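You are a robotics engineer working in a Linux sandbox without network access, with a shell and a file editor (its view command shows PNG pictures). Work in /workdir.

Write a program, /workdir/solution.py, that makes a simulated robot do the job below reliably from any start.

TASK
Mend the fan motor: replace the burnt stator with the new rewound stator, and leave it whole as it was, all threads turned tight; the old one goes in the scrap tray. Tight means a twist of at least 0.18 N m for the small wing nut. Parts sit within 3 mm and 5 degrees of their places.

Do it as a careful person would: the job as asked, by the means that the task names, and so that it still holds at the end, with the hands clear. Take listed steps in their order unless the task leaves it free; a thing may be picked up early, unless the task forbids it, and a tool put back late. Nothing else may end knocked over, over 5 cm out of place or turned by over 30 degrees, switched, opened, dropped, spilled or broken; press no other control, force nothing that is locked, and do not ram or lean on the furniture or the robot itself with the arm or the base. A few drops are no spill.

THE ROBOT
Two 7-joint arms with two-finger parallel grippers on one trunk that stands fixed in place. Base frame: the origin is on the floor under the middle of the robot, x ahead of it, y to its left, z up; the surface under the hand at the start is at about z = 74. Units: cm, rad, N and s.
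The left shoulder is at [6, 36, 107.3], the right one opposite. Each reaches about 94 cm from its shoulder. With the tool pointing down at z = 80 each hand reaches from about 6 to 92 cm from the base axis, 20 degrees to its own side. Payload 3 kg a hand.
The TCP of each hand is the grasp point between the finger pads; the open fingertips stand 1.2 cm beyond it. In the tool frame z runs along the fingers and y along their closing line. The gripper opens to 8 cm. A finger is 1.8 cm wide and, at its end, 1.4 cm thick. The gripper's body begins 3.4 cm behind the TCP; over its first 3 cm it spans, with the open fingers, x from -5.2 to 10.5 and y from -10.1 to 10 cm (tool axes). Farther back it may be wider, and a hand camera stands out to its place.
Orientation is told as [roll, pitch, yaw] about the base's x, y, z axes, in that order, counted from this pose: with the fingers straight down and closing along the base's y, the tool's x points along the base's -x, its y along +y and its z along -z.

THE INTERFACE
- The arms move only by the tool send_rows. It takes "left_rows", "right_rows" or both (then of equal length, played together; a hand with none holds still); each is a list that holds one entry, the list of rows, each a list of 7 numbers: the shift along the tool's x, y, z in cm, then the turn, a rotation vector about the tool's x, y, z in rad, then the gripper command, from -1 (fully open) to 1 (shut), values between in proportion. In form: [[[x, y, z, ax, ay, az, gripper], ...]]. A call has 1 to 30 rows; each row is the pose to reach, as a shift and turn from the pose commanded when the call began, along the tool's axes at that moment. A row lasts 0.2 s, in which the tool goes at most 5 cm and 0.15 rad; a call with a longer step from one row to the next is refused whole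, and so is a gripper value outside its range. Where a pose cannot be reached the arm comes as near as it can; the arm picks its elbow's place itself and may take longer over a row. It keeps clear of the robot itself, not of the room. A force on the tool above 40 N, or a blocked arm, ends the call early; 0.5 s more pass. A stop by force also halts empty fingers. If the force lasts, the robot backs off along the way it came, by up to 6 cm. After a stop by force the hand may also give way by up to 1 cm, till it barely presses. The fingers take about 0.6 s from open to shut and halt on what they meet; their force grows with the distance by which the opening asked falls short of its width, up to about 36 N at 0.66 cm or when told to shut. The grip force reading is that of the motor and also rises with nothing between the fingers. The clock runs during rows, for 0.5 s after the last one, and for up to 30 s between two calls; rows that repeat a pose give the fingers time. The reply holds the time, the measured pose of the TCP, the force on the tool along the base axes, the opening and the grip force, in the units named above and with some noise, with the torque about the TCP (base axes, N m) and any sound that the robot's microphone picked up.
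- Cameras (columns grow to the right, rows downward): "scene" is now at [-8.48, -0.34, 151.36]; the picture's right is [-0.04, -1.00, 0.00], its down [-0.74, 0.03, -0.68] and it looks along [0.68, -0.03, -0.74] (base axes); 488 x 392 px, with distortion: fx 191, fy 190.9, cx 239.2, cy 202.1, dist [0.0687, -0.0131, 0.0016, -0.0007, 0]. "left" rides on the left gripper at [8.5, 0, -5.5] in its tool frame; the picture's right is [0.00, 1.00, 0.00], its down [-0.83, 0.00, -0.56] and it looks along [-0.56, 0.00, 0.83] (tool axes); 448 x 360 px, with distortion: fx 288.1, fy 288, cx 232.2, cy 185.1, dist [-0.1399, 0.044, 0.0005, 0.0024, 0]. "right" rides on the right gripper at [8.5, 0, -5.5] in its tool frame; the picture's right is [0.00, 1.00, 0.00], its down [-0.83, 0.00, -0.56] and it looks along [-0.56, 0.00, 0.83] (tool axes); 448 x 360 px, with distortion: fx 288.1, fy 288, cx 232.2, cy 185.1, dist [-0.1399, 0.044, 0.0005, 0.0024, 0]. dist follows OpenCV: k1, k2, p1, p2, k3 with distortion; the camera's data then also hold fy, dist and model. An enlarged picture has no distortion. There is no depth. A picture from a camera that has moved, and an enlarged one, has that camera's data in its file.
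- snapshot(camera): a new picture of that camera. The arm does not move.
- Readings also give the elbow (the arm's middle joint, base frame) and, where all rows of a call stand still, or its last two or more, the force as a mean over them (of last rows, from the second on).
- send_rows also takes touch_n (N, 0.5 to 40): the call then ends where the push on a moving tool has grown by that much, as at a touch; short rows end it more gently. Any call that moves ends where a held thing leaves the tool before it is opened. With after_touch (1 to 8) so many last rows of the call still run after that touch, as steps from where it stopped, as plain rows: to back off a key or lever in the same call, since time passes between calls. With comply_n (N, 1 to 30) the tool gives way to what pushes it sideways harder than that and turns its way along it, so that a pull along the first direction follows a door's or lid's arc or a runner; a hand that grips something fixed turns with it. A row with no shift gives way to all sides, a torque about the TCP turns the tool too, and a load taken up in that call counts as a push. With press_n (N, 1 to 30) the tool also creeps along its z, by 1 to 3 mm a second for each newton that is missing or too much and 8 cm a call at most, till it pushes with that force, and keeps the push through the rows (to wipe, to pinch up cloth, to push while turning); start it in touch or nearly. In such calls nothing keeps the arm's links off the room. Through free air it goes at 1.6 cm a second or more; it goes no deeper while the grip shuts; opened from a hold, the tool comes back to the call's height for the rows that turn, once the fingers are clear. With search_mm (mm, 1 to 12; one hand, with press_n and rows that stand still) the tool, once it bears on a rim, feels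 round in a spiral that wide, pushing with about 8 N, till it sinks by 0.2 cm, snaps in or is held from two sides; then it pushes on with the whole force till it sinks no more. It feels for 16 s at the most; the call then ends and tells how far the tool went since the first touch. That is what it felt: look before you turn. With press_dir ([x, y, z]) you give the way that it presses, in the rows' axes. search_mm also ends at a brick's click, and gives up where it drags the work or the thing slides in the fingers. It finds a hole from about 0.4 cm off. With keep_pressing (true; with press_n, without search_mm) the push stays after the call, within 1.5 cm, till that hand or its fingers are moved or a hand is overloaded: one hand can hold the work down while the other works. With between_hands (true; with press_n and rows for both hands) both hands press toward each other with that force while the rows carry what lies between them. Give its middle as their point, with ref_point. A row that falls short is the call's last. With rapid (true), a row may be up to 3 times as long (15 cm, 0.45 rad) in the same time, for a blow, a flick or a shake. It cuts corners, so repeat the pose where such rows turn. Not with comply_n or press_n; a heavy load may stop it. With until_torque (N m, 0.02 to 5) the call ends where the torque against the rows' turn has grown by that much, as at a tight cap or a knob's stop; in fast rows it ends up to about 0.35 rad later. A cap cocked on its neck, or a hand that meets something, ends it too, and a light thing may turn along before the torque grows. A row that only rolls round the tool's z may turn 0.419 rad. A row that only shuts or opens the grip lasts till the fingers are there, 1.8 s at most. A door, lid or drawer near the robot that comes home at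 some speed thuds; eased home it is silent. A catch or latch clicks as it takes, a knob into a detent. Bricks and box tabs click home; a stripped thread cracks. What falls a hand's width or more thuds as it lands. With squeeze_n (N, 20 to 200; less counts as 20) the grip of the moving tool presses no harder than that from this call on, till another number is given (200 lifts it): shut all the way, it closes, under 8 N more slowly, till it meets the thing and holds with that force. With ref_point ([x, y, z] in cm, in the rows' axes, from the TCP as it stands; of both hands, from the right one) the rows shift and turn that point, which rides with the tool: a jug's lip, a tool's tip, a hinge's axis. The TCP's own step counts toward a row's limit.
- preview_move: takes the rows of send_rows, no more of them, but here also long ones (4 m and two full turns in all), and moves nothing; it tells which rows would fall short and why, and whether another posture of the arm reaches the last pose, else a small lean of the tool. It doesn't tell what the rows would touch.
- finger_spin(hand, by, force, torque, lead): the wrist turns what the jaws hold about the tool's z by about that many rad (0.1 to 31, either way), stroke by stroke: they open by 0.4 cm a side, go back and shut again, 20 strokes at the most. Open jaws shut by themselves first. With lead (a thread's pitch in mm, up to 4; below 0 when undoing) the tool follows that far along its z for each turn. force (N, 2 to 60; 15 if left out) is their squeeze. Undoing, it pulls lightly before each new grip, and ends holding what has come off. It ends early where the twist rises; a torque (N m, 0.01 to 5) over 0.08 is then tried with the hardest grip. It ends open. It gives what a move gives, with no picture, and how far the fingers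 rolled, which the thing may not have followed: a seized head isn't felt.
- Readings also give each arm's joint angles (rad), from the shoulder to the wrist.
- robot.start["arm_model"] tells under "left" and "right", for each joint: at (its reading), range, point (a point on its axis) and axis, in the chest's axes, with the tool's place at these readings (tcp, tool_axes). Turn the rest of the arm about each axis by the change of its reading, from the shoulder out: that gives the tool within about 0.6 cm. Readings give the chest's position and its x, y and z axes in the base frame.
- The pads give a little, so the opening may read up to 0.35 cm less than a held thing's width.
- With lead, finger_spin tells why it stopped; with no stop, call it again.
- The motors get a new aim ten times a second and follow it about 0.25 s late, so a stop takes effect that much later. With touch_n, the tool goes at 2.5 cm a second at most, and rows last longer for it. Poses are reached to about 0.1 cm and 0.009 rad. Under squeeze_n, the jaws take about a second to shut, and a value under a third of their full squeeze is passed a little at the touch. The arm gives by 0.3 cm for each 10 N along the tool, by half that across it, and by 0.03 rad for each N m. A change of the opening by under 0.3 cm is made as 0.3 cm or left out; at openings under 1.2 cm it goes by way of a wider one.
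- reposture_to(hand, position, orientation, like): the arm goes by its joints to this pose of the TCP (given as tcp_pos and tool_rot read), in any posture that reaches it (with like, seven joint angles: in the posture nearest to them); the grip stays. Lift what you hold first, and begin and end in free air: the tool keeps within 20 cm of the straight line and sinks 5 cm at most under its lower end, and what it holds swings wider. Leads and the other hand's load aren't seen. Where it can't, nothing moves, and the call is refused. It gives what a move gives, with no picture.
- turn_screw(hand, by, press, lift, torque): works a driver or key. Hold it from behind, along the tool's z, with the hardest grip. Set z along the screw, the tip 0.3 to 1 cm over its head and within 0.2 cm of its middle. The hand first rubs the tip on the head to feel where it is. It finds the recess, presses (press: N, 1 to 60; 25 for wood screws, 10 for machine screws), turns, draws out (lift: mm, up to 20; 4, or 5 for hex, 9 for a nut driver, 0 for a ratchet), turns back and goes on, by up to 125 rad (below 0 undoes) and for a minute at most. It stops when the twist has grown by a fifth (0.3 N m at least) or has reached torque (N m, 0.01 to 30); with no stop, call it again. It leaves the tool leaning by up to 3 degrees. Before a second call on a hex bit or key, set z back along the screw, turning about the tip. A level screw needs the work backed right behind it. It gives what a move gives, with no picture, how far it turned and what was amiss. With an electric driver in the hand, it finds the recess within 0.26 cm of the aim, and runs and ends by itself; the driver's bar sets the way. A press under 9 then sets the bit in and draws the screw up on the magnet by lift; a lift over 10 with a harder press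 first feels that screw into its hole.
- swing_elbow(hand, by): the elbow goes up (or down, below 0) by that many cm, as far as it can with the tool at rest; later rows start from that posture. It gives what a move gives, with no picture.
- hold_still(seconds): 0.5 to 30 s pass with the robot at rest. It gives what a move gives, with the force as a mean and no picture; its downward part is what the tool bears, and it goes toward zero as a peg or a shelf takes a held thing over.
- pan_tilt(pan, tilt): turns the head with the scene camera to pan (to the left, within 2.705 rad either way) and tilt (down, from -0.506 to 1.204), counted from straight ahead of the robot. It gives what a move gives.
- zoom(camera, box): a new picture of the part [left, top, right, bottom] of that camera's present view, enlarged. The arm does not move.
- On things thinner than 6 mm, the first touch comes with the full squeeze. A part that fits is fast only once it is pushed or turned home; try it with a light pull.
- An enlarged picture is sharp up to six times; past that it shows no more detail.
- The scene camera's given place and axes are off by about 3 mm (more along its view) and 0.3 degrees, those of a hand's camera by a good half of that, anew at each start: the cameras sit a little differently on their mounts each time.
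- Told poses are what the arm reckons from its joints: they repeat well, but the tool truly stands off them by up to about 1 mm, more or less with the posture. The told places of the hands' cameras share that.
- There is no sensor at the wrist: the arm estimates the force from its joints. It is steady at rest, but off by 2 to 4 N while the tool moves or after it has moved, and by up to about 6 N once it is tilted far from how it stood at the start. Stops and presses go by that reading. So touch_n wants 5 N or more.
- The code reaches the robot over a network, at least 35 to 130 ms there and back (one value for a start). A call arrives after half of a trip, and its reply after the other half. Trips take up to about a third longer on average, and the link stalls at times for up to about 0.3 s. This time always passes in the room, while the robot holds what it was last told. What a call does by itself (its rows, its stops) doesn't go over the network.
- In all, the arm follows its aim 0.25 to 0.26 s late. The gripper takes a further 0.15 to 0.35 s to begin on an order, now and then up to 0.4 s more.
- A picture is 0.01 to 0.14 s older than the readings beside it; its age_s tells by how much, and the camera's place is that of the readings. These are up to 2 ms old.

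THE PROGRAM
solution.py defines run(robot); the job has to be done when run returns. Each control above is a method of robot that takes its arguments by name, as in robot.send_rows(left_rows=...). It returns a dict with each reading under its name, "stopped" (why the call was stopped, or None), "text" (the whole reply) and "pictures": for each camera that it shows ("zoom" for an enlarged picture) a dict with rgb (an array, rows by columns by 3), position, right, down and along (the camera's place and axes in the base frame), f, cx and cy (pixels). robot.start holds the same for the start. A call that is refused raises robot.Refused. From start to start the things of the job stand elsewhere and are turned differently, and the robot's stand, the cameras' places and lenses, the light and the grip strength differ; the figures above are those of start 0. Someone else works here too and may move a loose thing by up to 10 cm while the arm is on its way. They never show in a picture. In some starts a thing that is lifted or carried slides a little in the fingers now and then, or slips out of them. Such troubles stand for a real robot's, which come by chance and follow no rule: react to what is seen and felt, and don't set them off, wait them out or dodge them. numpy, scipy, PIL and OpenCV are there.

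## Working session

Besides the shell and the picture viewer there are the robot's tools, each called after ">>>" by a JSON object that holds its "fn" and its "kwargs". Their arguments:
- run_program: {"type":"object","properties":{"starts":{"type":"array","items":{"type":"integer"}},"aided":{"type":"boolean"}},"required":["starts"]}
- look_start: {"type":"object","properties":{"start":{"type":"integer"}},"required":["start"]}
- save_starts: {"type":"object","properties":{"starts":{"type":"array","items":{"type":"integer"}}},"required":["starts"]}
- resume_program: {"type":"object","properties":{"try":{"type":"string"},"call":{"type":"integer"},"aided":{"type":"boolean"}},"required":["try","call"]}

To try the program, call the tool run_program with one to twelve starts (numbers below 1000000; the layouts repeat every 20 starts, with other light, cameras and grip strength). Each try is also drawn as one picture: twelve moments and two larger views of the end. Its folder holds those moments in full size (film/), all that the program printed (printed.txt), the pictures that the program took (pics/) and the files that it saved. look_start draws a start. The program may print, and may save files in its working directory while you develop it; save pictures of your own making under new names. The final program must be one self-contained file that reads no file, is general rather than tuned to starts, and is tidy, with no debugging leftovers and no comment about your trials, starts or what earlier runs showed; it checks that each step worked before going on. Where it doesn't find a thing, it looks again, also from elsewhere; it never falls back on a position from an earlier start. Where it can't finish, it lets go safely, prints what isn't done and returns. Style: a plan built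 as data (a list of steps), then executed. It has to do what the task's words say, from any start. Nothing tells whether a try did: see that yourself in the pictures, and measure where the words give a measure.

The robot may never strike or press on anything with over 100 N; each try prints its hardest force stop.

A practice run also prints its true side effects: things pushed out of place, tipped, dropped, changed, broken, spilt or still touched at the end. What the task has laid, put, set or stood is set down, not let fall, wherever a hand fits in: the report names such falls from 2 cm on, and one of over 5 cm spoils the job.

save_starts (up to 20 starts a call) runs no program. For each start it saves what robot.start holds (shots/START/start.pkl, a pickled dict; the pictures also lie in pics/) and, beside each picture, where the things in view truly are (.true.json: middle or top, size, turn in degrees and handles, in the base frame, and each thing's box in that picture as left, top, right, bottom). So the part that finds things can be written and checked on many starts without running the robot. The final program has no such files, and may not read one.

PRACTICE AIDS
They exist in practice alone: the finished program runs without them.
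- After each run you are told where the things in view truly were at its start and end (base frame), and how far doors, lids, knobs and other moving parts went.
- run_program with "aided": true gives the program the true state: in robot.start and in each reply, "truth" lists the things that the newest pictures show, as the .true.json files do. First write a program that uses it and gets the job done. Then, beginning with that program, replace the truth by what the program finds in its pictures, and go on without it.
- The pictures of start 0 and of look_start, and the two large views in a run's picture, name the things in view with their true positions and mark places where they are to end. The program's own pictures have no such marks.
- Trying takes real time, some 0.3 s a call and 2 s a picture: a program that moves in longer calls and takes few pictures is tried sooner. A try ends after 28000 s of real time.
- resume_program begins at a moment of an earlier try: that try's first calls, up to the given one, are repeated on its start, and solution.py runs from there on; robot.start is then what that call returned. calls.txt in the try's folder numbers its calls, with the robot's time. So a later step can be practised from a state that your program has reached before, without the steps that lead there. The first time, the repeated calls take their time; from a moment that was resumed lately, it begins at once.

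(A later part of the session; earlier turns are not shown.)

```bash
cd /workdir && sed -n 420,900p src/d_job.py
```

```text
        if not self.measure(arm, tray) or norm(level(stator.pose.p - tray.pose.p)) > 4.5:
            raise Trouble('the burnt stator is not in the tray')

    # ---- steps of building it up

    def see_seat(self, arm, thing, pose):
        """Measures the housing and the shaft with the hand turned as it will be for fitting the thing."""
        self.travel(arm, Pose(level(pose.p) + up(self.housing.pose.p[2] + 21), pose.R))
        if not self.measure(arm, self.housing):
            raise Trouble('the housing is not seen')
        if thing.kind not in ('stator', 'nut') and not self.measure(arm, self.things['rewound stator']):
            raise Trouble('the shaft is not seen')

    def seat_of(self, thing, yaw):
        """The thing's place as the shaft stands now."""
        place = self.place_of(thing)
        axis = place.p if thing.kind in ('stator', 'nut') else self.things['rewound stator'].pose @ up(SHAFT_TOP)
        return upright(level(axis) + up(place.p[2]), place.yaw if thing.kind in ('cover', 'capacitor') else yaw)

    def line_up(self, arm, seat, height):
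        """Holds the load upright and right over its seat."""
        for _ in range(3):
            goal = Pose(level(seat.p) + up(height), seat.R) @ arm.hold
            arm.go(goal, 1.0)
            arm.settle(goal)
            self.measure_load(arm)
            if norm(level(arm.load.pose.p - seat.p)) < 0.06 and arm.load.pose.gap(seat)[1] < 0.7 * DEG:
                return

    def lower_onto(self, arm, seat, depth):
        """Lowers the load to that height over its seat, feeling for the way in where it meets a rim."""
        for newtons in (10, 12, 16, None):
            short = (arm.pose @ arm.hold.inv()).p[2] - seat.p[2] - depth
            arm.shift(up(-short - 0.25), 0.35, touch_n=7)
            if (arm.pose @ arm.hold.inv()).p[2] < seat.p[2] + depth + 0.2:
                return
            if newtons:
                arm.press(newtons, 3, search_mm=3)
                self.measure_load(arm)
        raise Trouble(f'the {arm.load.name} does not go home')

    def bring_over_seat(self, thing):
        arm, hold, target = self.choose(thing, self.seats(thing))
        self.see_seat(arm, thing, target @ hold)
        arm, hold, target = self.approach(thing, self.seats)
        self.grasp(arm, thing, hold)
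        self.lift(arm)
        seat = self.seat_of(thing, target.yaw)
        height = self.housing.pose.p[2] + thing.shape.entry + 0.5
        self.travel(arm, Pose(level(seat.p) + up(height + 0.7), seat.R) @ arm.hold)
        self.line_up(arm, seat, height)
        thing.mounted = True
        return arm, seat

    def check_seated(self, thing):
        place = self.place_of(thing)
        if abs(thing.pose.p[2] - place.p[2]) > 0.25 or norm(level(thing.pose.p - place.p)) > 0.4:
            raise Trouble(f'the {thing.name} does not sit in its place')

    def fit(self, name):
        thing = self.things[name]
        arm, seat = self.bring_over_seat(thing)
        self.lower_onto(arm, seat, 0)
        if not self.release(arm):
            raise Trouble(f'the {name} is not seen in the motor')
        self.check_seated(thing)

    def push_on(self, name):
        """Fits the bearing, which may drag on the shaft all the way down."""
        bearing = self.things[name]
        arm, seat = self.bring_over_seat(bearing)
        top, yaw = self.housing.pose.p[2] + bearing.shape.entry, arm.pose.yaw
        arm.shift(up(-1.3), 0.25, touch_n=7)
        if (arm.pose @ arm.hold.inv()).p[2] > top - 0.25:
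            arm.press(12, 3, search_mm=3)
        for _ in range(8):
            self.measure_load(arm)
            short = bearing.pose.p[2] - seat.p[2]
            if short < 0.7 or arm.hold.p[2] < 0.5 or arm.shift(up(-min(short - 0.3, 1.3)), 0.4, touch_n=28):
                break
        bearing.pose, arm.load = arm.pose @ arm.hold.inv(), None
        if bearing.pose.p[2] > top - 0.5:
            arm.load = bearing
            raise Trouble('the bearing does not start on the shaft')
        arm.set_fingers(bearing.shape.opening)
        above = hand_pose(level(bearing.pose.p) + 0.2 * toward(yaw) + up(bearing.pose.p[2] + 3.1), yaw, LEAN)
        arm.go(above, 1.0)
        arm.set_fingers(2.0)
        home = seat.p[2] + 1.1 + 1.48
        arm.shift(up(home - 1.2 - arm.pose.p[2]), 0.3, touch_n=30)
        bearing.pose = seat.moved(up(arm.pose.p[2] - home))
        arm.shift(up(1.2))
        arm.set_fingers(bearing.shape.opening)
        arm.go(Pose(level(seat.p) + up(top + 3.8), arm.pose.R), 2.0)
        if not self.measure(arm, bearing, sliding=True):
            raise Trouble('the bearing is not seen on the shaft')
        self.check_seated(bearing)

    def screw_on(self, name):
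        """Puts the nut on and runs it down to just above the cover."""
        nut = self.things[name]
        arm, middle = self.nut_hand(nut)
        if not nut.mounted:
            self.start_nut(arm, nut, middle)
        if self.turns[name] > 1:
            if abs(self.see_nut(arm, nut, middle - 55 * DEG) - NUT_FREE) > 0.2:
                raise Trouble(f'the {name} does not sit on its stud')
            self.crank(arm, nut, middle, -2 * np.pi * (self.turns[name] - 0.5))
        self.wrench(name, -2 * np.pi * max(self.turns[name] - 0.03, 0.02), 25 * DEG, 0.2)

    def start_nut(self, arm, nut, middle):
        place, yaw = self.place_of(nut), middle - 55 * DEG

        def on_stud(_):
            return [(0.0, upright(place.p + up(NUT_FREE - NUT_SEAT), yaw + turn * DEG)) for turn in (-90, 90)]

        for turn in (45, -55):
            self.travel(arm, hand_pose(place.p + up(6.2), middle + turn * DEG), nut.shape.opening)
            self.eyes.stud(arm, self, nut)
        for _ in range(4):
            ways = [(arm, hold) for hold in self.grips(nut)]
            _, hold, target = self.choose(nut, on_stud(nut), ways)
            if self.look_down_on(arm, nut, hold):
                break
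        self.grasp(arm, nut, hold)
        self.lift(arm)
        seat = upright(self.place_of(nut).p + up(NUT_FREE - NUT_SEAT), target.yaw)
        height = self.housing.pose.p[2] + STUD_TOP + 0.5
        self.travel(arm, Pose(level(seat.p) + up(height + 0.7), seat.R) @ arm.hold)
        self.eyes.stud(arm, self, nut)
        self.line_up(arm, seat, height)
        nut.mounted = True
        self.lower_onto(arm, seat, 0.1)
        self.release(arm)

    def tighten(self, name):
        if not self.wrench(name, -6 * np.pi, 6 * DEG, 0.3):
            raise Trouble(f'the {name} does not come tight')

    def clear_hands(self):
        for arm in self.arms:
            self.rest(arm)

    def recover(self):
        """Gets the hands free and clear after a mishap, and finds what was dropped."""
        for arm in self.arms:
            thing = arm.load
            if thing and abs(arm.width - thing.shape.grip_width) < 0.45:
                thing.pose = arm.pose @ arm.hold.inv()
                self.lift(arm)
                self.lay_aside(arm)
            elif thing:
                thing.pose, arm.load = arm.pose @ arm.hold.inv(), None
                arm.set_fingers(thing.shape.opening)
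                self.find(thing)
            elif arm.pose.gap(arm.home)[0] > 3:
                arm.set_fingers(min(arm.width + 1.5, 8))


PLAN = [
    (Job.survey,),
    (Job.take_off, 'capacitor'),
    *[(Job.slacken, nut) for nut in NUTS[::-1]],
    *[(Job.unscrew, nut) for nut in NUTS],
    (Job.take_off, 'cover'),
    (Job.take_off, 'thrust ring'),
    (Job.pull_off, 'bearing'),
    (Job.scrap, 'burnt stator'),
    (Job.fit, 'rewound stator'),
    (Job.push_on, 'bearing'),
    (Job.fit, 'thrust ring'),
    (Job.fit, 'cover'),
    *[(Job.screw_on, nut) for nut in NUTS[::-1]],
    *[(Job.tighten, nut) for nut in NUTS + NUTS[::-1]],
    (Job.fit, 'capacitor'),
    (Job.clear_hands,),
]


def title(step):
    return ' '.join([step[0].__name__.replace('_', ' '), *step[1:]])


def attempt(job, step, tries=5):
    for number in range(tries):
        try:
            if number:
                job.recover()
            step[0](job, *step[1:])
            return True
        except Trouble as trouble:
            print(f'{title(step)}: {trouble}')
    return False


def run(robot):
    job = Job(robot)
    for number, step in enumerate(PLAN):
        if not attempt(job, step):
            print('Not done: ' + '; '.join(title(step) for step in PLAN[number:]))
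            return
        print(f'done: {title(step)}')
```

```bash
cd /workdir; cat dev/build.sh dev/lg.sh dev/resume.py dev/fake.py; grep -E '^done|: the|: no|Not done' runs/026_start8/log.txt
```

```text
#!/bin/sh
cd /workdir
case "$1" in
 truth) cat src/a_core.py src/b_shapes.py src/d_job.py src/x_truth.py > solution.py;;
 check) cat src/a_core.py src/b_shapes.py src/c_vision.py src/d_job.py src/x_check.py > solution.py;;
 final) cat src/a_core.py src/b_shapes.py src/c_vision.py src/d_job.py > solution.py;;
esac
#!/bin/sh
# lg.sh run from-pattern lines [width]
grep -v PREVIEW /workdir/runs/$1/log.txt | sed -e 's/  */ /g' -e 's/stopped in row/row/' -e 's/ hand): the force on the tool/)/' -e 's/changed by as much.*/touch/' -e 's/passed its limit at \([0-9]* N\).*/LIMIT \1/' -e "s/\[('\([a-z_]*\)', \([0-9.]*\))\]/\1=\2/" | awk -v p="$2" '$0~p{q=1} q' | head -$3 | cut -c1-${4:-140}
"""resume.py run step: append that run's job state to solution.py"""
import sys,pickle,base64
S=pickle.load(open(f'/workdir/runs/{sys.argv[1]}/states.pkl','rb'))[int(sys.argv[2])]
open('/workdir/solution.py','a').write(f"\nimport base64\nSTATE=pickle.loads(base64.b64decode({base64.b64encode(pickle.dumps(S))!r}))\n")
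print('call',S['calls'])
"""kinematic stand-in for the robot, to shake out logic errors offline"""
import sys,pickle,numpy as np,json,glob,os
sys.path.insert(0,'/workdir')
from scipy.spatial.transform import Rotation as Rot
import solution as S
from solution import Pose,vec,up,level,norm,DEG,toward,upright,wrap
H={'housing':6.0,'stator':5.85,'bearing':.55,'ring':.35,'cover':2.5,'capacitor':2.6,'nut':.9,'tray':1.5,'block':1.3,'leaflet':13.3}
class Fake:
    class Refused(Exception): pass
    def __init__(s,n):
        s.start=pickle.load(open(f'/workdir/shots/{n}/start.pkl','rb')); s.t=0
        T={}
        for f in glob.glob(f'/workdir/shots/{n}/pics/*.true.json'):
            d=json.load(open(f))
            for t in (d if isinstance(d,list) else d.get('things',d.get('truth'))): T[t['name']]=t
        C=vec(*T['motor housing']['centre'][:2],74); s.C=C; s.o=[]
        def add(n,k,p): s.o.append(dict(name=n,kind=k,pose=p))
        add('motor housing','housing',upright(C)); add('burnt stator','stator',upright(C+up(3))); add('upper bearing','bearing',upright(C+up(7.2))); add('thrust ring','ring',upright(C+up(8.3))); add('top cover','cover',upright(C+up(5.2))); add('clip-on capacitor','capacitor',upright(C+up(10.2),240*DEG))
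        for a in S.STUD_ANGLES: add('small wing nut','nut',upright(C+8*toward(a)+up(8.5),90*DEG))
        for n,k in (('rewound stator','stator'),('stator rest block','block'),('scrap tray','tray')):
            t=T[n]; add(n,k,upright(vec(*t['centre'][:2],t['foot_top_z'][0]),(t['yaw']+90)*DEG))
        t=T.get('motor leaflet',dict(centre=C+vec(26,0,0),yaw=-90)); y=(t['yaw']+90)*DEG; add('motor leaflet','leaflet',upright(vec(*t['centre'][:2],74)-9.65*toward(y),y))
        s.a={h:dict(pose=Pose(s.start[h+'_tcp_pos'],Rot.from_euler('xyz',s.start[h+'_tool_rot']).as_matrix()@S.FINGERS_DOWN),w=8.0,held=None,tq=0) for h in('left','right')}
        s.start['truth']=s.truth(); s.calls=0
    def truth(s):
        out=[]
        for o in s.o:
            P=o['pose']; c=P.p+up(H[o['kind']]); y=P.yaw
            if o['kind']=='cover': c=c+0.93*toward(y)
            if o['kind']=='capacitor': c=c+1.72*toward(y); y+=np.pi/2
            if o['kind']=='nut': y+=np.pi/2
            if o['kind']=='leaflet': c=c+9.65*toward(y)
            out.append(dict(name=o['name'],centre=list(c),yaw=y/DEG-90,tilt=round(P.tilt/DEG),foot_top_z=[c[2]-1,c[2]+1]))
        return out
    def reply(s,stop=None):
        r=dict(clock=round(s.t,1),stopped=stop,text='')
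        for h,a in s.a.items():
            r.update({h+'_tcp_pos':list(a['pose'].p),h+'_tool_rot':list(Rot.from_matrix(a['pose'].R@S.FINGERS_DOWN).as_euler('xyz')),h+'_grip_width':a['w'],h+'_wrist_force':[0,0,0],h+'_ft_torque':[0,0,a['tq']]})
        return r
    def hold_still(s,seconds): s.t+=seconds; return s.reply()
    def preview_move(s,**k): return dict(text='every row is in reach')
    def zoom(s,camera,box): return dict(pictures=dict(zoom=None),truth=s.truth())
    def snapshot(s,camera): return dict(pictures=s.start['pictures'],truth=s.truth())
    def floor(s,o):
        P=o['pose']; r=norm(level(P.p-s.C))
        if r<1: return 74+S.SHAPES[o['kind']].seat
        if abs(r-8)<0.5 and o['kind']=='nut': return 83.1
        return 74
    def send_rows(s,left_rows=None,right_rows=None,**k):
        h='left' if left_rows else 'right'; rows=(left_rows or right_rows)[0]; a=s.a[h]; P0=a['pose']; last=Pose(); s.calls+=1; s.t+=0.5
        assert 1<=len(rows)<=30
        for r in rows:
            q=Pose(r[:3],S.spin(r[3:6])); far,bent=last.gap(q); last=q; s.t+=0.2
            if far>5 or bent>0.15: raise s.Refused(f'step {far} {bent}')
            old=a['pose']; P=a['pose']=P0@q; want=4*(1-r[6])
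            if a['held'] and want>a['w']: a['held']=None; a['tq']=0
            if not a['held']:
                if want<a['w'] and want==0:
                    for o in s.o:
                        sh=S.SHAPES[o['kind']]
                        if sh.grip is not None and norm(o['pose']@sh.grip-P.p)<(0.95 if o['kind']=='bearing' else 0.5) and (o['kind']!='bearing' or norm(s.o[3]['pose'].p-o['pose'].p)>2) and a['w']>sh.grip_width: a['held']=(o,P.inv()@o['pose']); want=sh.grip_width
                        if a['held'] and a['held'][0] is o and o['kind']=='nut' and abs(wrap(o['pose'].yaw-P.yaw,0,np.pi))<0.5: want=0.52
                a['w']=want
            if a['held']:
                o,g=a['held']; new=P@g
                if o['kind']=='nut' and a['w']<1:
                    d=wrap(P.yaw-o['pose'].yaw,0,np.pi); new=upright(o['pose'].p+up(d/2/np.pi*0.1),o['pose'].yaw+d); a['tq']=max(0,(82.5-new.p[2])*40)
                    o['pose']=new
                    if 'until_torque' in k and a['tq']>k['until_torque'] : return s.reply('twist')
                    continue
                o['pose']=new; f=s.floor(o)
                if new.p[2]<f-1e-3 and 'touch_n' in k:
                    o['pose']=new.moved(up(f-new.p[2])); a['pose']=P.moved(up(f-new.p[2])); return s.reply('changed by as much as was asked')
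            elif a['w']==0:
                for o in s.o:
                    d=P.p-o['pose'].p; d0=old.p-o['pose'].p
                    if o['kind']=='nut' and norm(d[:2])<3.2 and d[2]<2.6 and d0[2]<2.6:
                        ph=np.arctan2(d[1],d[0]); dp=wrap(ph-np.arctan2(d0[1],d0[0]))
                        if abs(dp)<1e-4: continue
                        lead=wrap(o['pose'].yaw-ph,np.sign(dp)*np.pi/2-dp,np.pi); push=np.sign(dp)*60*DEG-lead
                        if push*dp>0: o['pose']=o['pose'].turned(push); o['pose'].p[2]=min(83.1,o['pose'].p[2]+push/2/np.pi*0.1)
            elif a['w']==2.0 and 'touch_n' in k and P.p[2]<81.2+2.58:
                a['pose']=P.moved(up(81.2+2.58-P.p[2])); s.o[2]['pose'].p[2]=81.2; return s.reply('as was asked')
        return s.reply()
if __name__=='__main__':
    for n in sys.argv[1:]:
        f=Fake(int(n)); S.print('START',n); S.run(f); print(n,'time',round(f.t),'calls',f.calls)
done: 0 survey t=11.8 calls=13
      42.7 l [('touch_n', 6)] p=[32.   22.26 77.47] yaw=-60.0 F=[-1.3 -0.4  0.4] Tz=0.1 w=2.69 stopped in row 6 (left hand): the force on the tool changed by as much as was asked; the commanded pose now li
done: 1 take off capacitor t=45.0 calls=37
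done: 2 slacken second nut t=64.3 calls=51
done: 3 slacken first nut t=87.7 calls=69
done: 4 slacken third nut t=128.6 calls=93
      170.9 r [('touch_n', 6)] p=[30.46 -0.15 76.01] yaw=62.2 F=[0.4 0.9 0.1] Tz=0.11 w=3.33 stopped in row 7 (right hand): the force on the tool changed by as much as was asked; the commanded pose now l
done: 5 unscrew third nut t=173.2 calls=123
      222.4 l [('touch_n', 6)] p=[28.45 14.95 76.02] yaw=3.1 F=[-0.7 -0.5  1.8] Tz=0.11 w=3.33 stopped in row 7 (left hand): the force on the tool changed by as much as was asked; the commanded pose now li
done: 6 unscrew first nut t=224.7 calls=152
      266.6 l [('touch_n', 6)] p=[26.45  7.56 75.98] yaw=-28.9 F=[0.  0.7 1.6] Tz=0.18 w=3.33 stopped in row 7 (left hand): the force on the tool changed by as much as was asked; the commanded pose now li
done: 7 unscrew second nut t=268.9 calls=189
      295.2 l [('touch_n', 6)] p=[30.52 37.48 78.98] yaw=93.8 F=[ 0.   1.  -0.7] Tz=0.01 w=4.59 stopped in row 6 (left hand): the force on the tool changed by as much as was asked; the commanded pose now li
done: 8 take off cover t=297.9 calls=212
      326.1 r [('touch_n', 6)] p=[30.53 -4.9  75.58] yaw=-85.1 F=[0.3 0.3 0. ] Tz=0.15 w=2.9 stopped in row 6 (right hand): the force on the tool changed by as much as was asked; the commanded pose now l
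done: 9 take off thrust ring t=328.6 calls=236
      348.2 r [('touch_n', 6)] p=[43.24  5.75 82.08] yaw=89.9 F=[0.3 0.  2.5] Tz=-0.04 w=0.0 stopped in row 5 (right hand): the force on the tool changed by as much as was asked; the commanded pose now l
      358.4 l [] p=[43.15 10.17 82.26] yaw=86.3 F=[-0.9  2.1  3.5] Tz=0.02 w=3.34 stopped in row 5 (right hand): the force on the tool passed its limit at 46 N (the readings are from after the
pull off bearing: the bearing does not come off
      424.7 r [('touch_n', 6)] p=[43.49  5.87 82.16] yaw=90.1 F=[ 1.7  0.1 -0.1] Tz=0.18 w=0.0 stopped in row 4 (right hand): the force on the tool changed by as much as was asked; the commanded pose now l
      433.8 l [] p=[43.22 10.06 82.22] yaw=94.8 F=[1.5 0.1 1.5] Tz=0.09 w=3.36 stopped in row 3 (right hand): the force on the tool passed its limit at 40 N (the readings are from after the
      436.9 l [] p=[43.2  10.04 82.22] yaw=88.3 F=[1.8 0.9 1.5] Tz=-0.01 w=3.34 stopped in row 4 (right hand): the force on the tool passed its limit at 40 N (the readings are from after the
pull off bearing: the bearing does not come off
      501.9 r [('touch_n', 6)] p=[43.54  5.86 82.12] yaw=90.0 F=[-0.8  0.   1.8] Tz=0.01 w=0.0 stopped in row 5 (right hand): the force on the tool changed by as much as was asked; the commanded pose now l
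      513.8 l [] p=[43.26 10.07 82.94] yaw=94.5 F=[-0.5  0.9 -2.7] Tz=0.05 w=3.34 stopped in row 18 (right hand): the force on the tool passed its limit at 40 N (the readings are from after th
      517.3 l [] p=[43.19 10.09 82.99] yaw=91.7 F=[ 2.2  0.2 -4.2] Tz=0.02 w=3.34 stopped in row 6 (right hand): the force on the tool passed its limit at 40 N (the readings are from after the
      520.8 l [] p=[43.2  10.06 83.11] yaw=93.8 F=[0.1 0.9 0.7] Tz=0.14 w=3.34 stopped in row 6 (right hand): the force on the tool passed its limit at 40 N (the readings are from after the
      525.1 l [] p=[43.17 10.06 83.33] yaw=91.8 F=[1.1 3.1 0.7] Tz=0.09 w=3.34 stopped in row 10 (right hand): the force on the tool passed its limit at 40 N (the readings are from after th
      532.1 l [] p=[43.24 10.04 84.2 ] yaw=94.4 F=[ 1.5  1.6 -1. ] Tz=0.0 w=3.34 stopped in row 23 (right hand): the force on the tool passed its limit at 40 N (the readings are from after th
      542.0 l [] p=[43.18 10.07 85.63] yaw=95.7 F=[ 1.8  1.1 -0.8] Tz=0.0 w=3.34 stopped in row 11 (right hand): the force on the tool passed its limit at 40 N (the readings are from after th
      556.4 l [] p=[43.28 10.12 88.11] yaw=96.6 F=[-1.4  3.   0.1] Tz=0.0 w=3.34 stopped in row 7 (right hand): the force on the tool passed its limit at 40 N (the readings are from after the
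pull off bearing: the bearing does not come off
      609.0 r [('touch_n', 6)] p=[43.59  5.97 82.15] yaw=90.1 F=[ 1.  -0.5  2.4] Tz=0.14 w=0.0 stopped in row 5 (right hand): the force on the tool changed by as much as was asked; the commanded pose now l
      639.3 l [('touch_n', 6)] p=[26.51 50.07 75.49] yaw=90.0 F=[1.  0.8 1.3] Tz=0.02 w=3.34 stopped in row 5 (left hand): the force on the tool changed by as much as was asked; the commanded pose now li
done: 10 pull off bearing t=641.8 calls=507
      672.0 r [('touch_n', 6)] p=[ 48.32 -22.03  84.6 ] yaw=31.1 F=[  0.4  -0.1 -10.7] Tz=-0.03 w=1.47 stopped in row 6 (right hand): the force on the tool changed by as much as was asked; the commanded pose now l
done: 11 scrap burnt stator t=674.5 calls=536
      705.8 l [('touch_n', 7)] p=[43.26 10.15 87.22] yaw=-24.6 F=[-1.4 -0.8 -6.8] Tz=0.12 w=1.49 stopped in row 14 (left hand): the force on the tool changed by as much as was asked; the commanded pose now l
done: 12 fit rewound stator t=708.3 calls=570
      739.3 l [('touch_n', 7)] p=[43.23 10.19 89.78] yaw=94.0 F=[1.3 0.4 2. ] Tz=-0.08 w=3.34 stopped in row 6 (left hand): the force on the tool changed by as much as was asked; the commanded pose now li
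      753.3 l [('touch_n', 30)] p=[42.9  10.33 84.02] yaw=94.0 F=[-4.7  1.9  5.6] Tz=-0.09 w=2.37 stopped in row 5 (left hand): the force on the tool changed by as much as was asked; the commanded pose now li
done: 13 push on bearing t=756.5 calls=614
      791.2 r [('touch_n', 7)] p=[43.26 10.19 84.05] yaw=-91.2 F=[ 0.  -1.5 -0.3] Tz=0.08 w=2.88 stopped in row 21 (right hand): the force on the tool changed by as much as was asked; the commanded pose now 
done: 14 fit thrust ring t=812.7 calls=648
      851.6 l [('touch_n', 7)] p=[43.3  10.21 84.14] yaw=90.0 F=[-0.3  1.6  0.9] Tz=0.0 w=4.58 stopped in row 20 (left hand): the force on the tool changed by as much as was asked; the commanded pose now l
done: 15 fit cover t=854.3 calls=682
      895.5 l [('touch_n', 7)] p=[38.79 16.82 85.02] yaw=-110.9 F=[-1.1  0.7  1.7] Tz=0.08 w=3.33 stopped in row 4 (left hand): the force on the tool changed by as much as was asked; the commanded pose now li
done: 16 screw on second nut t=954.6 calls=757
      993.3 l [('touch_n', 7)] p=[51.21 10.73 85.71] yaw=-51.3 F=[-1.  -0.6 -1.8] Tz=0.08 w=3.33 stopped in row 4 (left hand): the force on the tool changed by as much as was asked; the commanded pose now li
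      1012.8 l [] p=[52.76  9.61 85.37] yaw=-57.2 F=[ 0.6 -2.   4.8] Tz=0.12 w=0.74 stopped in row 3 (left hand): the force on the tool passed its limit at 48 N (the readings are from after the 
screw on first nut: the left arm stopped: stopped in row 3 (left hand): the force on the tool passed its limit at 48 N (the readings are from 
done: 17 screw on first nut t=1054.3 calls=839
      1095.0 r [('touch_n', 7)] p=[38.53  3.26 85.11] yaw=9.0 F=[ 0.  -1.1 -0.6] Tz=0.12 w=3.33 stopped in row 4 (right hand): the force on the tool changed by as much as was asked; the commanded pose now l
done: 18 screw on third nut t=1155.7 calls=912
done: 19 tighten third nut t=1182.6 calls=940
      1216.2 l [] p=[51.35  9.03 85.05] yaw=-23.0 F=[-3.   1.2  0.4] Tz=0.06 w=0.24 stopped in row 2 (left hand): the force on the tool passed its limit at 44 N (the readings are from after the 
tighten first nut: the left arm stopped: stopped in row 2 (left hand): the force on the tool passed its limit at 44 N (the readings are from 
      1250.3 l [] p=[51.13  8.96 84.11] yaw=-96.2 F=[-0.1  1.7  0.2] Tz=0.07 w=4.58 stopped in row 2 (left hand): the force on the tool passed its limit at 42 N (the readings are from after the 
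tighten first nut: the left arm stopped: stopped in row 2 (left hand): the force on the tool passed its limit at 42 N (the readings are from 
      1275.8 l [] p=[51.4   8.98 85.05] yaw=27.3 F=[-1.1 -0.6  1.6] Tz=0.0 w=0.27 stopped in row 2 (left hand): the force on the tool passed its limit at 43 N (the readings are from after the 
tighten first nut: the left arm stopped: stopped in row 2 (left hand): the force on the tool passed its limit at 43 N (the readings are from 
      1414.9 l [] p=[51.32  9.   85.04] yaw=32.0 F=[-6.5 -0.5  2.1] Tz=0.05 w=0.24 stopped in row 2 (left hand): the force on the tool passed its limit at 43 N (the readings are from after the 
tighten first nut: the left arm stopped: stopped in row 2 (left hand): the force on the tool passed its limit at 43 N (the readings are from 
done: 20 tighten first nut t=1519.2 calls=1246
done: 21 tighten second nut t=1546.8 calls=1274
done: 22 tighten second nut t=1563.8 calls=1288
done: 23 tighten first nut t=1587.5 calls=1307
done: 24 tighten third nut t=1613.8 calls=1326
      1639.0 l [] p=[31.96 22.25 83.4 ] yaw=-61.1 F=[-0.6  1.8 -2.1] Tz=-0.16 w=0.0 stopped in row 2 (left hand): the held thing left the tool; the commanded pose is now the measured one
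fit capacitor: the capacitor left the fingers
      1687.8 l [('touch_n', 7)] p=[41.28  7.86 87.61] yaw=-128.9 F=[ 0.  -0.8  0.9] Tz=0.1 w=2.69 stopped in row 16 (left hand): the force on the tool changed by as much as was asked; the commanded pose now l
done: 25 fit capacitor t=1690.3 calls=1388
done: 26 clear hands t=1698.3 calls=1390
```

```bash
cd /workdir && ls runs | tail -30; ls runs/026_start8 | head; cat runs/027_start14/printed.txt 2>/dev/null | cut -c1-220 | head -70; cat runs/027_start14/log.txt 2>/dev/null | cut -c1-220 | head -70
```

```text
010_start0
011_start0
012_start0
013_start0
014_start0
015_start0
015_start10
016_start0
017_start0
018_start0
019_start0
020_start0
021_start0
022_start1
022_start10
022_start8
023_start1
023_start10
023_start14
023_start8
024_start1
025_start1
025_start10
026_start1
026_start10
026_start14
026_start18
026_start7
026_start8
027_start14
calls.txt
film
film.png
log.txt
looks.pkl
pics
printed.txt
solution.py
states.pkl
start 353.8 L [58.37 -5.14 82.2 ] 90.0 [ 2.  -2.4  0.4] 0.09 3.42 R [58.42 -9.52 82.02] [ 0.2 -1.8  7.1] 0.0 
upper bea[58.4, -5.2, 81.8]z81.2 y1 t2 burnt sta[58.4, -5.2, 82.9]z76.9 y1 t2 motor hou[58.4, -5.1, 80.0]z76.2 y1 t0
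a=2 354.6 L [58.36 -5.14 82.2 ] 92.1 [-1.3 -1.1  0.7] 0.0 3.42 R [58.45 -9.54 82.01] [ 0.9 -2.2  7.7] 0.0 
a=4 355.4 L [58.39 -5.15 82.19] 94.0 [-2.  -1.4  0.8] 0.04 3.42 R [58.46 -9.55 81.99] [ 1.  -2.5  8.1] 0.0 
a=6 356.1 L [58.34 -5.13 82.19] 96.0 [ 0.9 -2.1 -2.1] 0.04 3.42 R [58.47 -9.55 82.  ] [ 0.7 -2.6  8.8] 0.0 
a=8 356.9 L [58.36 -5.13 82.2 ] 98.0 [-0.4 -1.9 -5.8] 0.1 3.42 R [58.48 -9.55 82.  ] [ 1.5 -2.4  8.3] 0.0 
a=4 357.6 L [58.36 -5.14 82.23] 94.1 [ 0.4 -2.4 -7.7] 0.0 3.42 R [58.44 -9.56 81.99] [-0.3 -2.9  8.9] 0.0 
a=0 358.4 L [58.34 -5.11 82.29] 90.2 [-0.4 -1.  -8. ] -0.09 3.42 R [58.43 -9.55 81.99] [ 0.2 -2.7  7.7] 0.0 
a=-4 359.1 L [58.41 -5.16 82.57] 85.6 [ -1.2   2.5 -12.9] 0.0 3.4 R [58.45 -9.55 81.98] [ 0.5 -2.4  8.3] 0.0 
a=-8 359.9 L [58.41 -5.2  82.73] 81.8 [-2.   1.1 -5.6] 0.0 3.36 R [58.45 -9.55 81.98] [ 0.7 -2.4  8.1] 0.0 
a=-4 360.9 L [58.42 -5.14 82.71] 85.6 [-0.8  3.9  3.7] 0.11 3.36 R [58.47 -9.57 82.05] [ 1.8  0.6 -0.5] 0.11 stopped in row 1 (right hand): the force on the tool passed its limit at 40 N (the readings are from
clock: 360.9
left_tcp_pos: [58.42, -5.14, 82.71]
left_tool_rot: [-0.005, 0.784, 1.49]
left_wrist_force: [-0.8, 3.9, 3.7]
left_ft_torque: [0.0, -0.3, 0.11]
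left_grip_width: 3.36
left_gripper_force: 27.7
left_joint angles: [0.433, 0.658, 0.159, 1.871, 1.264, 0.62, 0.958]
left_elbow: [28.8, 23.98, 127.29]
right_tcp_pos: [58.47, -9.57, 82.05]
right_tool_rot: [-0.002, -0.703, 1.565]
right_wrist_force: [1.8, 0.6, -0.5]
right_ft_torque: [-0.15, 0.15, 0.24]
right_grip_width: 0.11
right_gripper_force: 1.8
right_joint angles: [0.529, 0.524, -0.175, 2.096, 1.353, 0.745, -2.327]
right_elbow: [26.39, -25.69, 130.6]
left joints allow a turn about the tool's z of: [6.109, -1.047]
chest position: [-0.01, 0.02, 107.29]
chest axes: [[1.0, 0.0, 0.0001], [0.0, 1.0, -0.0001], [-0.0001, 0.0001, 1.0]]
head pan, tilt: [-0.075, 0.663]
stops so far: 1, the hardest at 40 N
stopped in row 1 (right hand): the force on the tool passed its limit at 40 N (the readings are from after the stop); the commanded pose is now the measured one
upper bea[58.4, -5.1, 81.9]z81.3 y9 t2 burnt sta[58.4, -5.2, 82.9]z76.9 y2 t1 motor hou[58.4, -5.1, 80.0]z76.2 y1 t0
a=0 361.6 L [58.39 -5.16 82.69] 89.7 [-1.   2.4  3.2] 0.09 3.34 R [58.53 -9.61 82.02] [ 1.8 -0.1  0.8] 0.0 
a=4 362.4 L [58.38 -5.16 82.65] 94.1 [0.5 1.9 5.8] 0.04 3.34 R [58.52 -9.59 82.05] [ 1.8 -0.3  2. ] 0.0 
a=8 363.1 L [58.38 -5.14 82.62] 97.9 [-0.5  3.3  7.5] 0.05 3.34 R [58.53 -9.56 82.07] [2.2 0.7 1.7] 0.0 
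a=0 363.9 L [58.43 -5.14 82.56] 90.6 [0.3 1.5 6.1] 0.33 3.34 R [58.43 -9.55 82.09] [-0.2  0.   3. ] 0.0 
a=-8 364.6 L [58.36 -5.14 82.56] 81.7 [0.8 2.8 5.3] 0.37 3.34 R [58.43 -9.54 82.09] [0.3 0.2 2.2] 0.0 
a=0 365.5 L [58.32 -5.16 82.56] 89.7 [1.9 1.4 3. ] 0.11 3.34 R [58.53 -9.58 82.07] [ 1.5 -0.5  2.8] 0.0 
a=8 366.2 L [58.32 -5.14 82.57] 98.0 [2.2 2.5 2.8] -0.03 3.34 R [58.55 -9.59 82.05] [ 2.6 -0.2  2.2] 0.0 
a=0 367.0 L [58.36 -5.15 82.56] 90.3 [ 2.8  1.2 -1.5] 0.24 3.34 R [58.48 -9.6  82.04] [ 1.  -0.5  2.3] 0.0 
a=-8 367.8 L [58.33 -5.15 82.57] 81.8 [ 1.   1.  -3.8] 0.29 3.34 R [58.46 -9.58 82.01] [ 0.7 -0.6  2.2] 0.0 
a=0 368.5 L [58.32 -5.18 82.61] 89.9 [ -0.6   0.7 -10.8] 0.1 3.34 R [58.56 -9.56 82.02] [3.  0.3 0.5] 0.0 
upper bea[58.3, -5.2, 81.8]z81.3 y14 t1 burnt sta[58.3, -5.2, 82.9]z76.8 y6 t2 motor hou[58.4, -5.1, 80.0]z76.2 y1 t0
pull 369.3 L [58.43 -5.21 82.95] 89.9 [ -1.6   1.6 -15. ] -0.02 3.34 R [58.55 -9.56 82.06] [2.7 0.2 1.4] 0.0 
upper bea[58.4, -5.2, 82.2]z81.6 y14 t1 burnt sta[58.4, -5.2, 82.9]z76.9 y5 t2
pull 370.1 L [58.42 -5.21 83.  ] 89.8 [ -0.9  -0.4 -15.3] -0.03 3.34 R [58.54 -9.61 82.07] [2.4 0.1 2. ] 0.0 
upper bea[58.4, -5.2, 82.2]z81.7 y13 t1 burnt sta[58.4, -5.2, 83.0]z76.9 y5 t2
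pull 370.9 L [58.35 -5.18 83.09] 90.4 [  1.1  -2.7 -15.9] -0.05 3.34 R [58.54 -9.59 82.11] [2.4 1.1 3.3] 0.0 
upper bea[58.3, -5.1, 82.3]z81.8 y14 t1 burnt sta[58.3, -5.2, 83.0]z76.9 y6 t2
pull 371.7 L [58.35 -5.16 83.25] 89.8 [  0.3  -3.  -15.9] 0.07 3.34 R [58.54 -9.54 82.15] [2.3 1.  3.4] 0.0 
upper bea[58.3, -5.1, 82.5]z81.9 y13 t1 burnt sta[58.3, -5.2, 83.0]z77.0 y6 t2
pull 372.5 L [58.33 -5.12 83.36] 89.8 [  0.3  -3.3 -16.1] 0.07 3.34 R [58.55 -9.52 82.18] [2.1 0.9 4.1] 0.0 
upper bea[58.3, -5.1, 82.6]z82.0 y13 t1 burnt sta[58.3, -5.1, 83.0]z77.0 y6 t1
pull 373.3 L [58.37 -5.16 83.42] 90.2 [ -0.9  -1.2 -16.2] 0.06 3.34 R [58.56 -9.54 82.15] [2.8 0.6 3.1] 0.0 
upper bea[58.4, -5.1, 82.7]z82.1 y14 t1 burnt sta[58.4, -5.2, 83.0]z77.0 y6 t2
pull 374.1 L [58.35 -5.1  83.63] 90.2 [  0.4  -1.7 -16. ] 0.05 3.34 R [58.55 -9.52 82.17] [2.5 0.7 3.5] 0.0 
upper bea[58.3, -5.1, 82.9]z82.3 y14 t1 burnt sta[58.3, -5.1, 83.0]z77.0 y6 t1
pull 374.9 L [58.43 -5.16 83.71] 89.7 [ -0.2  -0.4 -15.1] 0.06 3.34 R [58.55 -9.54 82.14] [2.7 0.8 2.6] 0.0 
upper bea[58.4, -5.1, 83.0]z82.3 y13 t1 burnt sta[58.4, -5.2, 83.0]z77.0 y5 t2
```

```bash
cd /workdir && dev/lg.sh 026_start8 'done: 16' 75 420 | grep -v choose
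```

```text
done: 16 screw on second nut t=954.6 calls=757
 see 967.4 l first nut [28.5 15. 74. ] yaw 92 tilt 0 d=[0. 0. 0.] w=4.54 F=[-0.8 0.3 1.5]
 970.0 l touch_n=12 p=[28.5 14.97 76.24] yaw=2.3 F=[-0.4 0.1 1.2] Tz=0.11 w=4.54 
 see 974.8 l held first nut [28.5 15. 77. ] yaw 92 tilt 0 d=[ 0.01 0.04 -0.04] w=3.33 F=[-0.3 0.3 -1.6]
 see 984.2 l held first nut [51.1 10.8 84.28] yaw 39 tilt 0 d=[-0.02 0.03 0. ] w=3.33 F=[0.2 0. 0. ]
 see 988.0 l held first nut [51.1 10.8 84.38] yaw 39 tilt 1 d=[-0.03 -0. 0.02] w=3.33 F=[-0.4 0.3 -0.7]
 see 991.9 l held first nut [51.2 10.8 84.3] yaw 39 tilt 1 d=[ 0.01 -0. -0.02] w=3.33 F=[-0.4 0.1 -1.8]
 993.3 l touch_n=7 p=[51.21 10.73 85.71] yaw=-51.3 F=[-1. -0.6 -1.8] Tz=0.08 w=3.33 row 4 (left) touch
 998.2 l press_n=10 p=[51.2 10.7 85.07] yaw=-51.9 F=[1. 1.2 1.4] Tz=0.12 w=3.33 row 3 (left hand): it sank and bears again, or is held from two sides; the commanded pose is now th
 see 998.2 l held first nut [51.2 10.7 83.1] yaw 38 tilt 0 d=[-0.04 -0.04 0.02] w=3.33 F=[1. 1.2 1.4]
 999.1 l touch_n=7 p=[51.2 10.7 85.07] yaw=-51.9 F=[-0.4 1.8 4.5] Tz=0.11 w=3.33 
 see 1001.4 l first nut [51.2 10.7 83.1] yaw 38 tilt 0 d=[-0. 0. -0.] w=4.62 F=[-0.3 1. -1.1]
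 see 1002.2 l first nut [51.2 10.7 83.1] yaw 38 tilt 0 d=[0. 0. 0.] w=4.62 F=[-0.6 0.4 0.7]
 1012.8 l [] p=[52.76 9.61 85.37] yaw=-57.2 F=[ 0.6 -2. 4.8] Tz=0.12 w=0.74 row 3 (left) LIMIT 48 N
screw on first nut: the left arm stopped: row 3 (left) LIMIT 48 N
 MOVED 1020.2 top cover [44.1, 10.3, 81.7] -> [44.2, 9.6, 81.7] 0
 see 1020.2 l first nut [51.2 9. 82.82] yaw 51 tilt 0 d=[ 0. -1.7 -0.28] w=4.61 F=[-0.5 -0.4 -1.6]
 WRENCH first nut 0.03 26/nan:0.12 35/nan:0.08 43/-39:0.13 51/-39:0.09 27/-63:0.11 4/-86:0.04 -20/250:0.10 -43/227:0.10 -67/203:0.07 -91/179:0.08 76/166:0.11 62/152:0.02 [('top cover', [44.2, 9.7, 81.7], -95.0, 0)]
done: 17 screw on first nut t=1054.3 calls=839
 see 1072.3 r third nut [30.5 -0.1 74. ] yaw 152 tilt 0 d=[0. 0. 0.] w=4.54 F=[ 1. -0.3 -0.5]
 1074.7 r touch_n=12 p=[30.45 -0.11 76.3 ] yaw=61.8 F=[ 1.3 -0.1 -0.6] Tz=0.14 w=4.54 
 see 1081.5 r held third nut [30.5 -0.1 77. ] yaw 152 tilt 0 d=[-0.02 0.05 -0.02] w=3.33 F=[ 0.5 0.7 -0.3]
 see 1089.5 r held third nut [38.7 3.2 84.3] yaw 99 tilt 0 d=[ 0.03 -0. -0. ] w=3.33 F=[ 0.7 -0.4 -0.8]
 see 1093.3 r held third nut [38.6 3.2 84.3] yaw 99 tilt 0 d=[ 0.04 -0.02 0. ] w=3.33 F=[ 0.8 -0.6 -0.9]
 1095.0 r touch_n=7 p=[38.53 3.26 85.11] yaw=9.0 F=[ 0. -1.1 -0.6] Tz=0.12 w=3.33 row 4 (right) touch
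 see 1097.2 r third nut [38.6 3.2 83.1] yaw 99 tilt 0 d=[-0.04 -0.07 0.01] w=4.62 F=[ 0.4 -0.4 -1.5]
 see 1098.0 r third nut [38.6 3.2 83.1] yaw 99 tilt 0 d=[0. 0. 0.] w=4.62 F=[ 0.8 0.1 -1.1]
 see 1121.8 r third nut [38.6 3.2 82.52] yaw 126 tilt 0 d=[ 0. 0. -0.02] w=4.61 F=[ 0.6 0.3 -0.7]
 WRENCH third nut 0.03 102/nan:0.00 110/nan:0.03 117/36:0.04 126/36:0.15 102/16:-0.02 78/-6:0.14 55/-29:0.23 32/-52:0.15 8/-76:0.11 -16/258:0.07 -40/233:0.05 137/231:-0.03 [('top cover', [44.2, 9.7, 81.7], -95.0, 0)]
done: 18 screw on third nut t=1155.7 calls=912
 see 1157.7 r third nut [38.6 3.2 82.5] yaw 141 tilt 0 d=[ 0. 0. -0.02] w=4.54 F=[ 1.1 -0.2 -0.8]
 WRENCH third nut -0.21 117/nan:0.18 125/nan:0.02 133/231:0.08 141/231:0.21 135/228:0.08 129/223:0.20 123/217:0.19 117/211:0.02 112/206:0.12 106/200:0.09 100/195:0.23 94/190:0.13 88/185:0.29 83/180:0.28 76/175:0.38 71/170:0.30 65/165:0.40 59/160:0.49 53/155:0.51 [('top cover', [44.2, 9.7, 81.7], -95.0, 0)]
done: 19 tighten third nut t=1182.6 calls=940
 see 1192.4 l first nut [51.2 9. 82.8] yaw 62 tilt 0 d=[ 0. 0. -0.03] w=4.62 F=[-0.3 1.1 -0.9]
 1216.2 l [] p=[51.35 9.03 85.05] yaw=-23.0 F=[-3. 1.2 0.4] Tz=0.06 w=0.24 row 2 (left) LIMIT 44 N
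 WRENCH first nut 0.03 38/nan:0.08 46/nan:0.13 54/152:0.03 62/152:0.12 56/146:0.10 50/140:-0.04 44/134:0.00 38/128:-0.05 32/122:0.03 26/116:-0.03 20/110:0.04 14/104:-0.02 8/98:0.08 2/92:-0.05 -4/86:0.12 -10/80:0.07 -16/74:0.09 -22/68:0.07 [('top cover', [44.2, 9.7, 81.7], -96.0, 0)]
tighten first nut: the left arm stopped: row 2 (left) LIMIT 44 N
 see 1222.2 l first nut [51.2 9. 82.78] yaw -25 tilt 0 d=[ 0. 0. -0.02] w=4.64 F=[-0.5 0. -0.8]
 1250.3 l [] p=[51.13 8.96 84.11] yaw=-96.2 F=[-0.1 1.7 0.2] Tz=0.07 w=4.58 row 2 (left) LIMIT 42 N
 WRENCH first nut -0.18 -49/nan:0.05 -40/nan:0.03 -33/65:0.06 -25/65:0.13 -31/59:0.01 -36/54:0.09 -42/48:0.04 -48/42:0.12 -54/36:-0.01 -59/30:0.01 -65/24:0.04 -71/19:0.03 -77/13:0.03 -82/7:0.02 -88/1:0.02 -94/-5:0.04 -100/-10:0.05 [('top cover', [44.2, 9.7, 81.7], -96.0, 0)]
tighten first nut: the left arm stopped: row 2 (left) LIMIT 42 N
 see 1259.8 l first nut [51.2 9. 82.72] yaw -100 tilt 0 d=[ 0. 0. -0.05] w=4.58 F=[-0.6 0. -0.6]
 1275.8 l [] p=[51.4 8.98 85.05] yaw=27.3 F=[-1.1 -0.6 1.6] Tz=0.0 w=0.27 row 2 (left) LIMIT 43 N
 WRENCH first nut -0.18 56/nan:0.18 63/nan:0.03 72/-10:0.13 80/-10:0.04 74/-17:0.01 68/-23:-0.01 62/-29:0.10 56/-35:0.13 50/-41:0.06 44/-47:0.12 38/-53:-0.01 32/-58:0.09 [('top cover', [44.2, 9.7, 81.7], -96.0, 0)]
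tighten first nut: the left arm stopped: row 2 (left) LIMIT 43 N
 see 1279.1 l first nut [51.2 9. 82.7] yaw -153 tilt 0 d=[ 0. 0. -0.03] w=4.58 F=[ 0.3 0.1 -1.3]
 1414.9 l [] p=[51.32 9. 85.04] yaw=32.0 F=[-6.5 -0.5 2.1] Tz=0.05 w=0.24 row 2 (left) LIMIT 43 N
 WRENCH first nut -1.53 3/nan:0.13 11/nan:0.10 19/-63:0.04 27/-63:0.12 21/-64:0.08 15/-69:0.05 9/-74:0.09 4/-79:-0.02 -2/-85:0.04 -8/269:0.07 -14/263:0.09 -19/258:0.08 -25/252:0.15 -30/246:0.11 -36/240:-0.11 -42/233:0.06 -48/227:0.02 -54/221:0.12 -59/214:0.08 -65/208:0.01 -71/202:0.00 -76/196:0.04 -83/190:0.05 -88/184:-0.07 -94/178:0.18 -100/173:-0.04 74/168:0.06 68/163:0.05 62/156:0.12 56/151:0.08 50/145:-0.08 44/13
tighten first nut: the left arm stopped: row 2 (left) LIMIT 43 N
 see 1418.4 l first nut [51.2 9. 82.6] yaw -148 tilt 0 d=[ 0. 0. -0.1] w=4.64 F=[-0.4 -0.9 -2. ]
 WRENCH first nut -2.63 8/nan:-0.04 16/nan:-0.02 24/122:0.12 32/122:0.11 25/120:0.02 20/116:0.00 13/109:0.05 8/104:0.11 2/98:0.08 -4/93:0.08 -10/87:0.04 -16/81:-0.06 -22/75:0.06 -28/69:0.08 -34/62:0.03 -40/56:0.01 -46/50:0.00 -52/44:0.04 -58/38:0.00 -64/32:0.07 -70/26:-0.06 -76/20:-0.02 -82/14:0.00 -88/7:0.01 -94/1:0.04 -100/-6:0.13 74/-10:-0.01 68/-17:-0.03 62/-24:-0.01 55/-31:0.01 50/-37:0.02 44/-42:0.03 38/-48:0.0
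done: 20 tighten first nut t=1519.2 calls=1246
 see 1523.2 l second nut [40.4 17.6 82.5] yaw -3 tilt 0 d=[ 1.6 0.8 -0.02] w=4.54 F=[-0.1 0.8 2.1]
 WRENCH second nut -0.15 -27/nan:0.10 -19/nan:0.04 -12/87:-0.13 -3/87:-0.02 -9/87:0.01 -15/82:-0.05 -21/76:-0.02 -26/70:0.07 -32/65:0.01 -39/60:0.17 -43/56:0.24 -50/50:0.13 -55/44:0.31 -61/39:0.25 -67/34:0.39 [('top cover', [44.2, 10.0, 81.7], -99.0, 0)]
done: 21 tighten second nut t=1546.8 calls=1274
 see 1550.2 l second nut [40.4 17.6 82.5] yaw -57 tilt 0 d=[0. 0. 0.] w=4.54 F=[-1.2 1. -1.5]
 WRENCH second nut -0.2 -81/nan:-0.01 -73/nan:-0.02 -65/33:-0.09 -57/33:0.08 -63/33:0.05 -68/33:0.44 -74/27:0.51 [('top cover', [44.2, 10.0, 81.7], -99.0, 0)]
done: 22 tighten second nut t=1563.8 calls=1288
 see 1569.8 l first nut [51.1 8.9 82.5] yaw 6 tilt 0 d=[-0.1 -0.1 -0.1] w=4.54 F=[-1.6 0.2 -0.5]
 WRENCH first nut -2.7 -18/nan:0.11 -10/nan:-0.04 -2/96:-0.09 6/96:0.00 0/96:0.05 -5/95:0.33 -11/90:0.44 -18/84:0.55 [('top cover', [44.2, 10.0, 81.7], -99.0, 0)]
done: 23 tighten first nut t=1587.5 calls=1307
 see 1597.1 r third nut [38.2 3.9 82.5] yaw 62 tilt 0 d=[-0.4 0.7 0. ] w=4.58 F=[ 2.2 -0.9 -0.8]
 WRENCH third nut -0.26 38/nan:-0.23 46/nan:0.06 54/152:-0.02 62/152:0.02 56/152:0.06 51/151:0.35 44/148:0.54w0.66 [('top cover', [44.2, 10.0, 81.7], -99.0, 0)]
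done: 24 tighten third nut t=1613.8 calls=1326
 see 1623.4 l housing [43.2 10.2 74. ] yaw -9 tilt 0 d=[0. 0.4 0. ] w=4.56 F=[-1.4 1.7 -0.1]
 see 1623.4 l rewound stator [43.2 10.2 76.97] yaw -92 tilt 0 d=[-0.13 -0.39 0. ] w=4.56 F=[-1.4 1.7 -0.1]
 see 1627.3 l capacitor [30.47 25. 73.97] yaw -61 tilt 0 d=[0. 0. 0.] w=4.56 F=[-1.5 1. 0.1]
 1630.5 l touch_n=12 p=[31.99 22.22 77.65] yaw=-60.6 F=[-0.4 0.7 0.1] Tz=0.14 w=4.56 
 see 1637.6 l held capacitor [30.47 25. 76.93] yaw -61 tilt 0 d=[-0.01 -0.02 -0.02] w=2.69 F=[ 0.1 0.3 -1.3]
 1639.0 l [] p=[31.96 22.25 83.4 ] yaw=-61.1 F=[-0.6 1.8 -2.1] Tz=-0.16 w=0.0 row 2 (left hand): the held thing left the tool; the commanded pose is now the measured one
fit capacitor: the capacitor left the fingers
```

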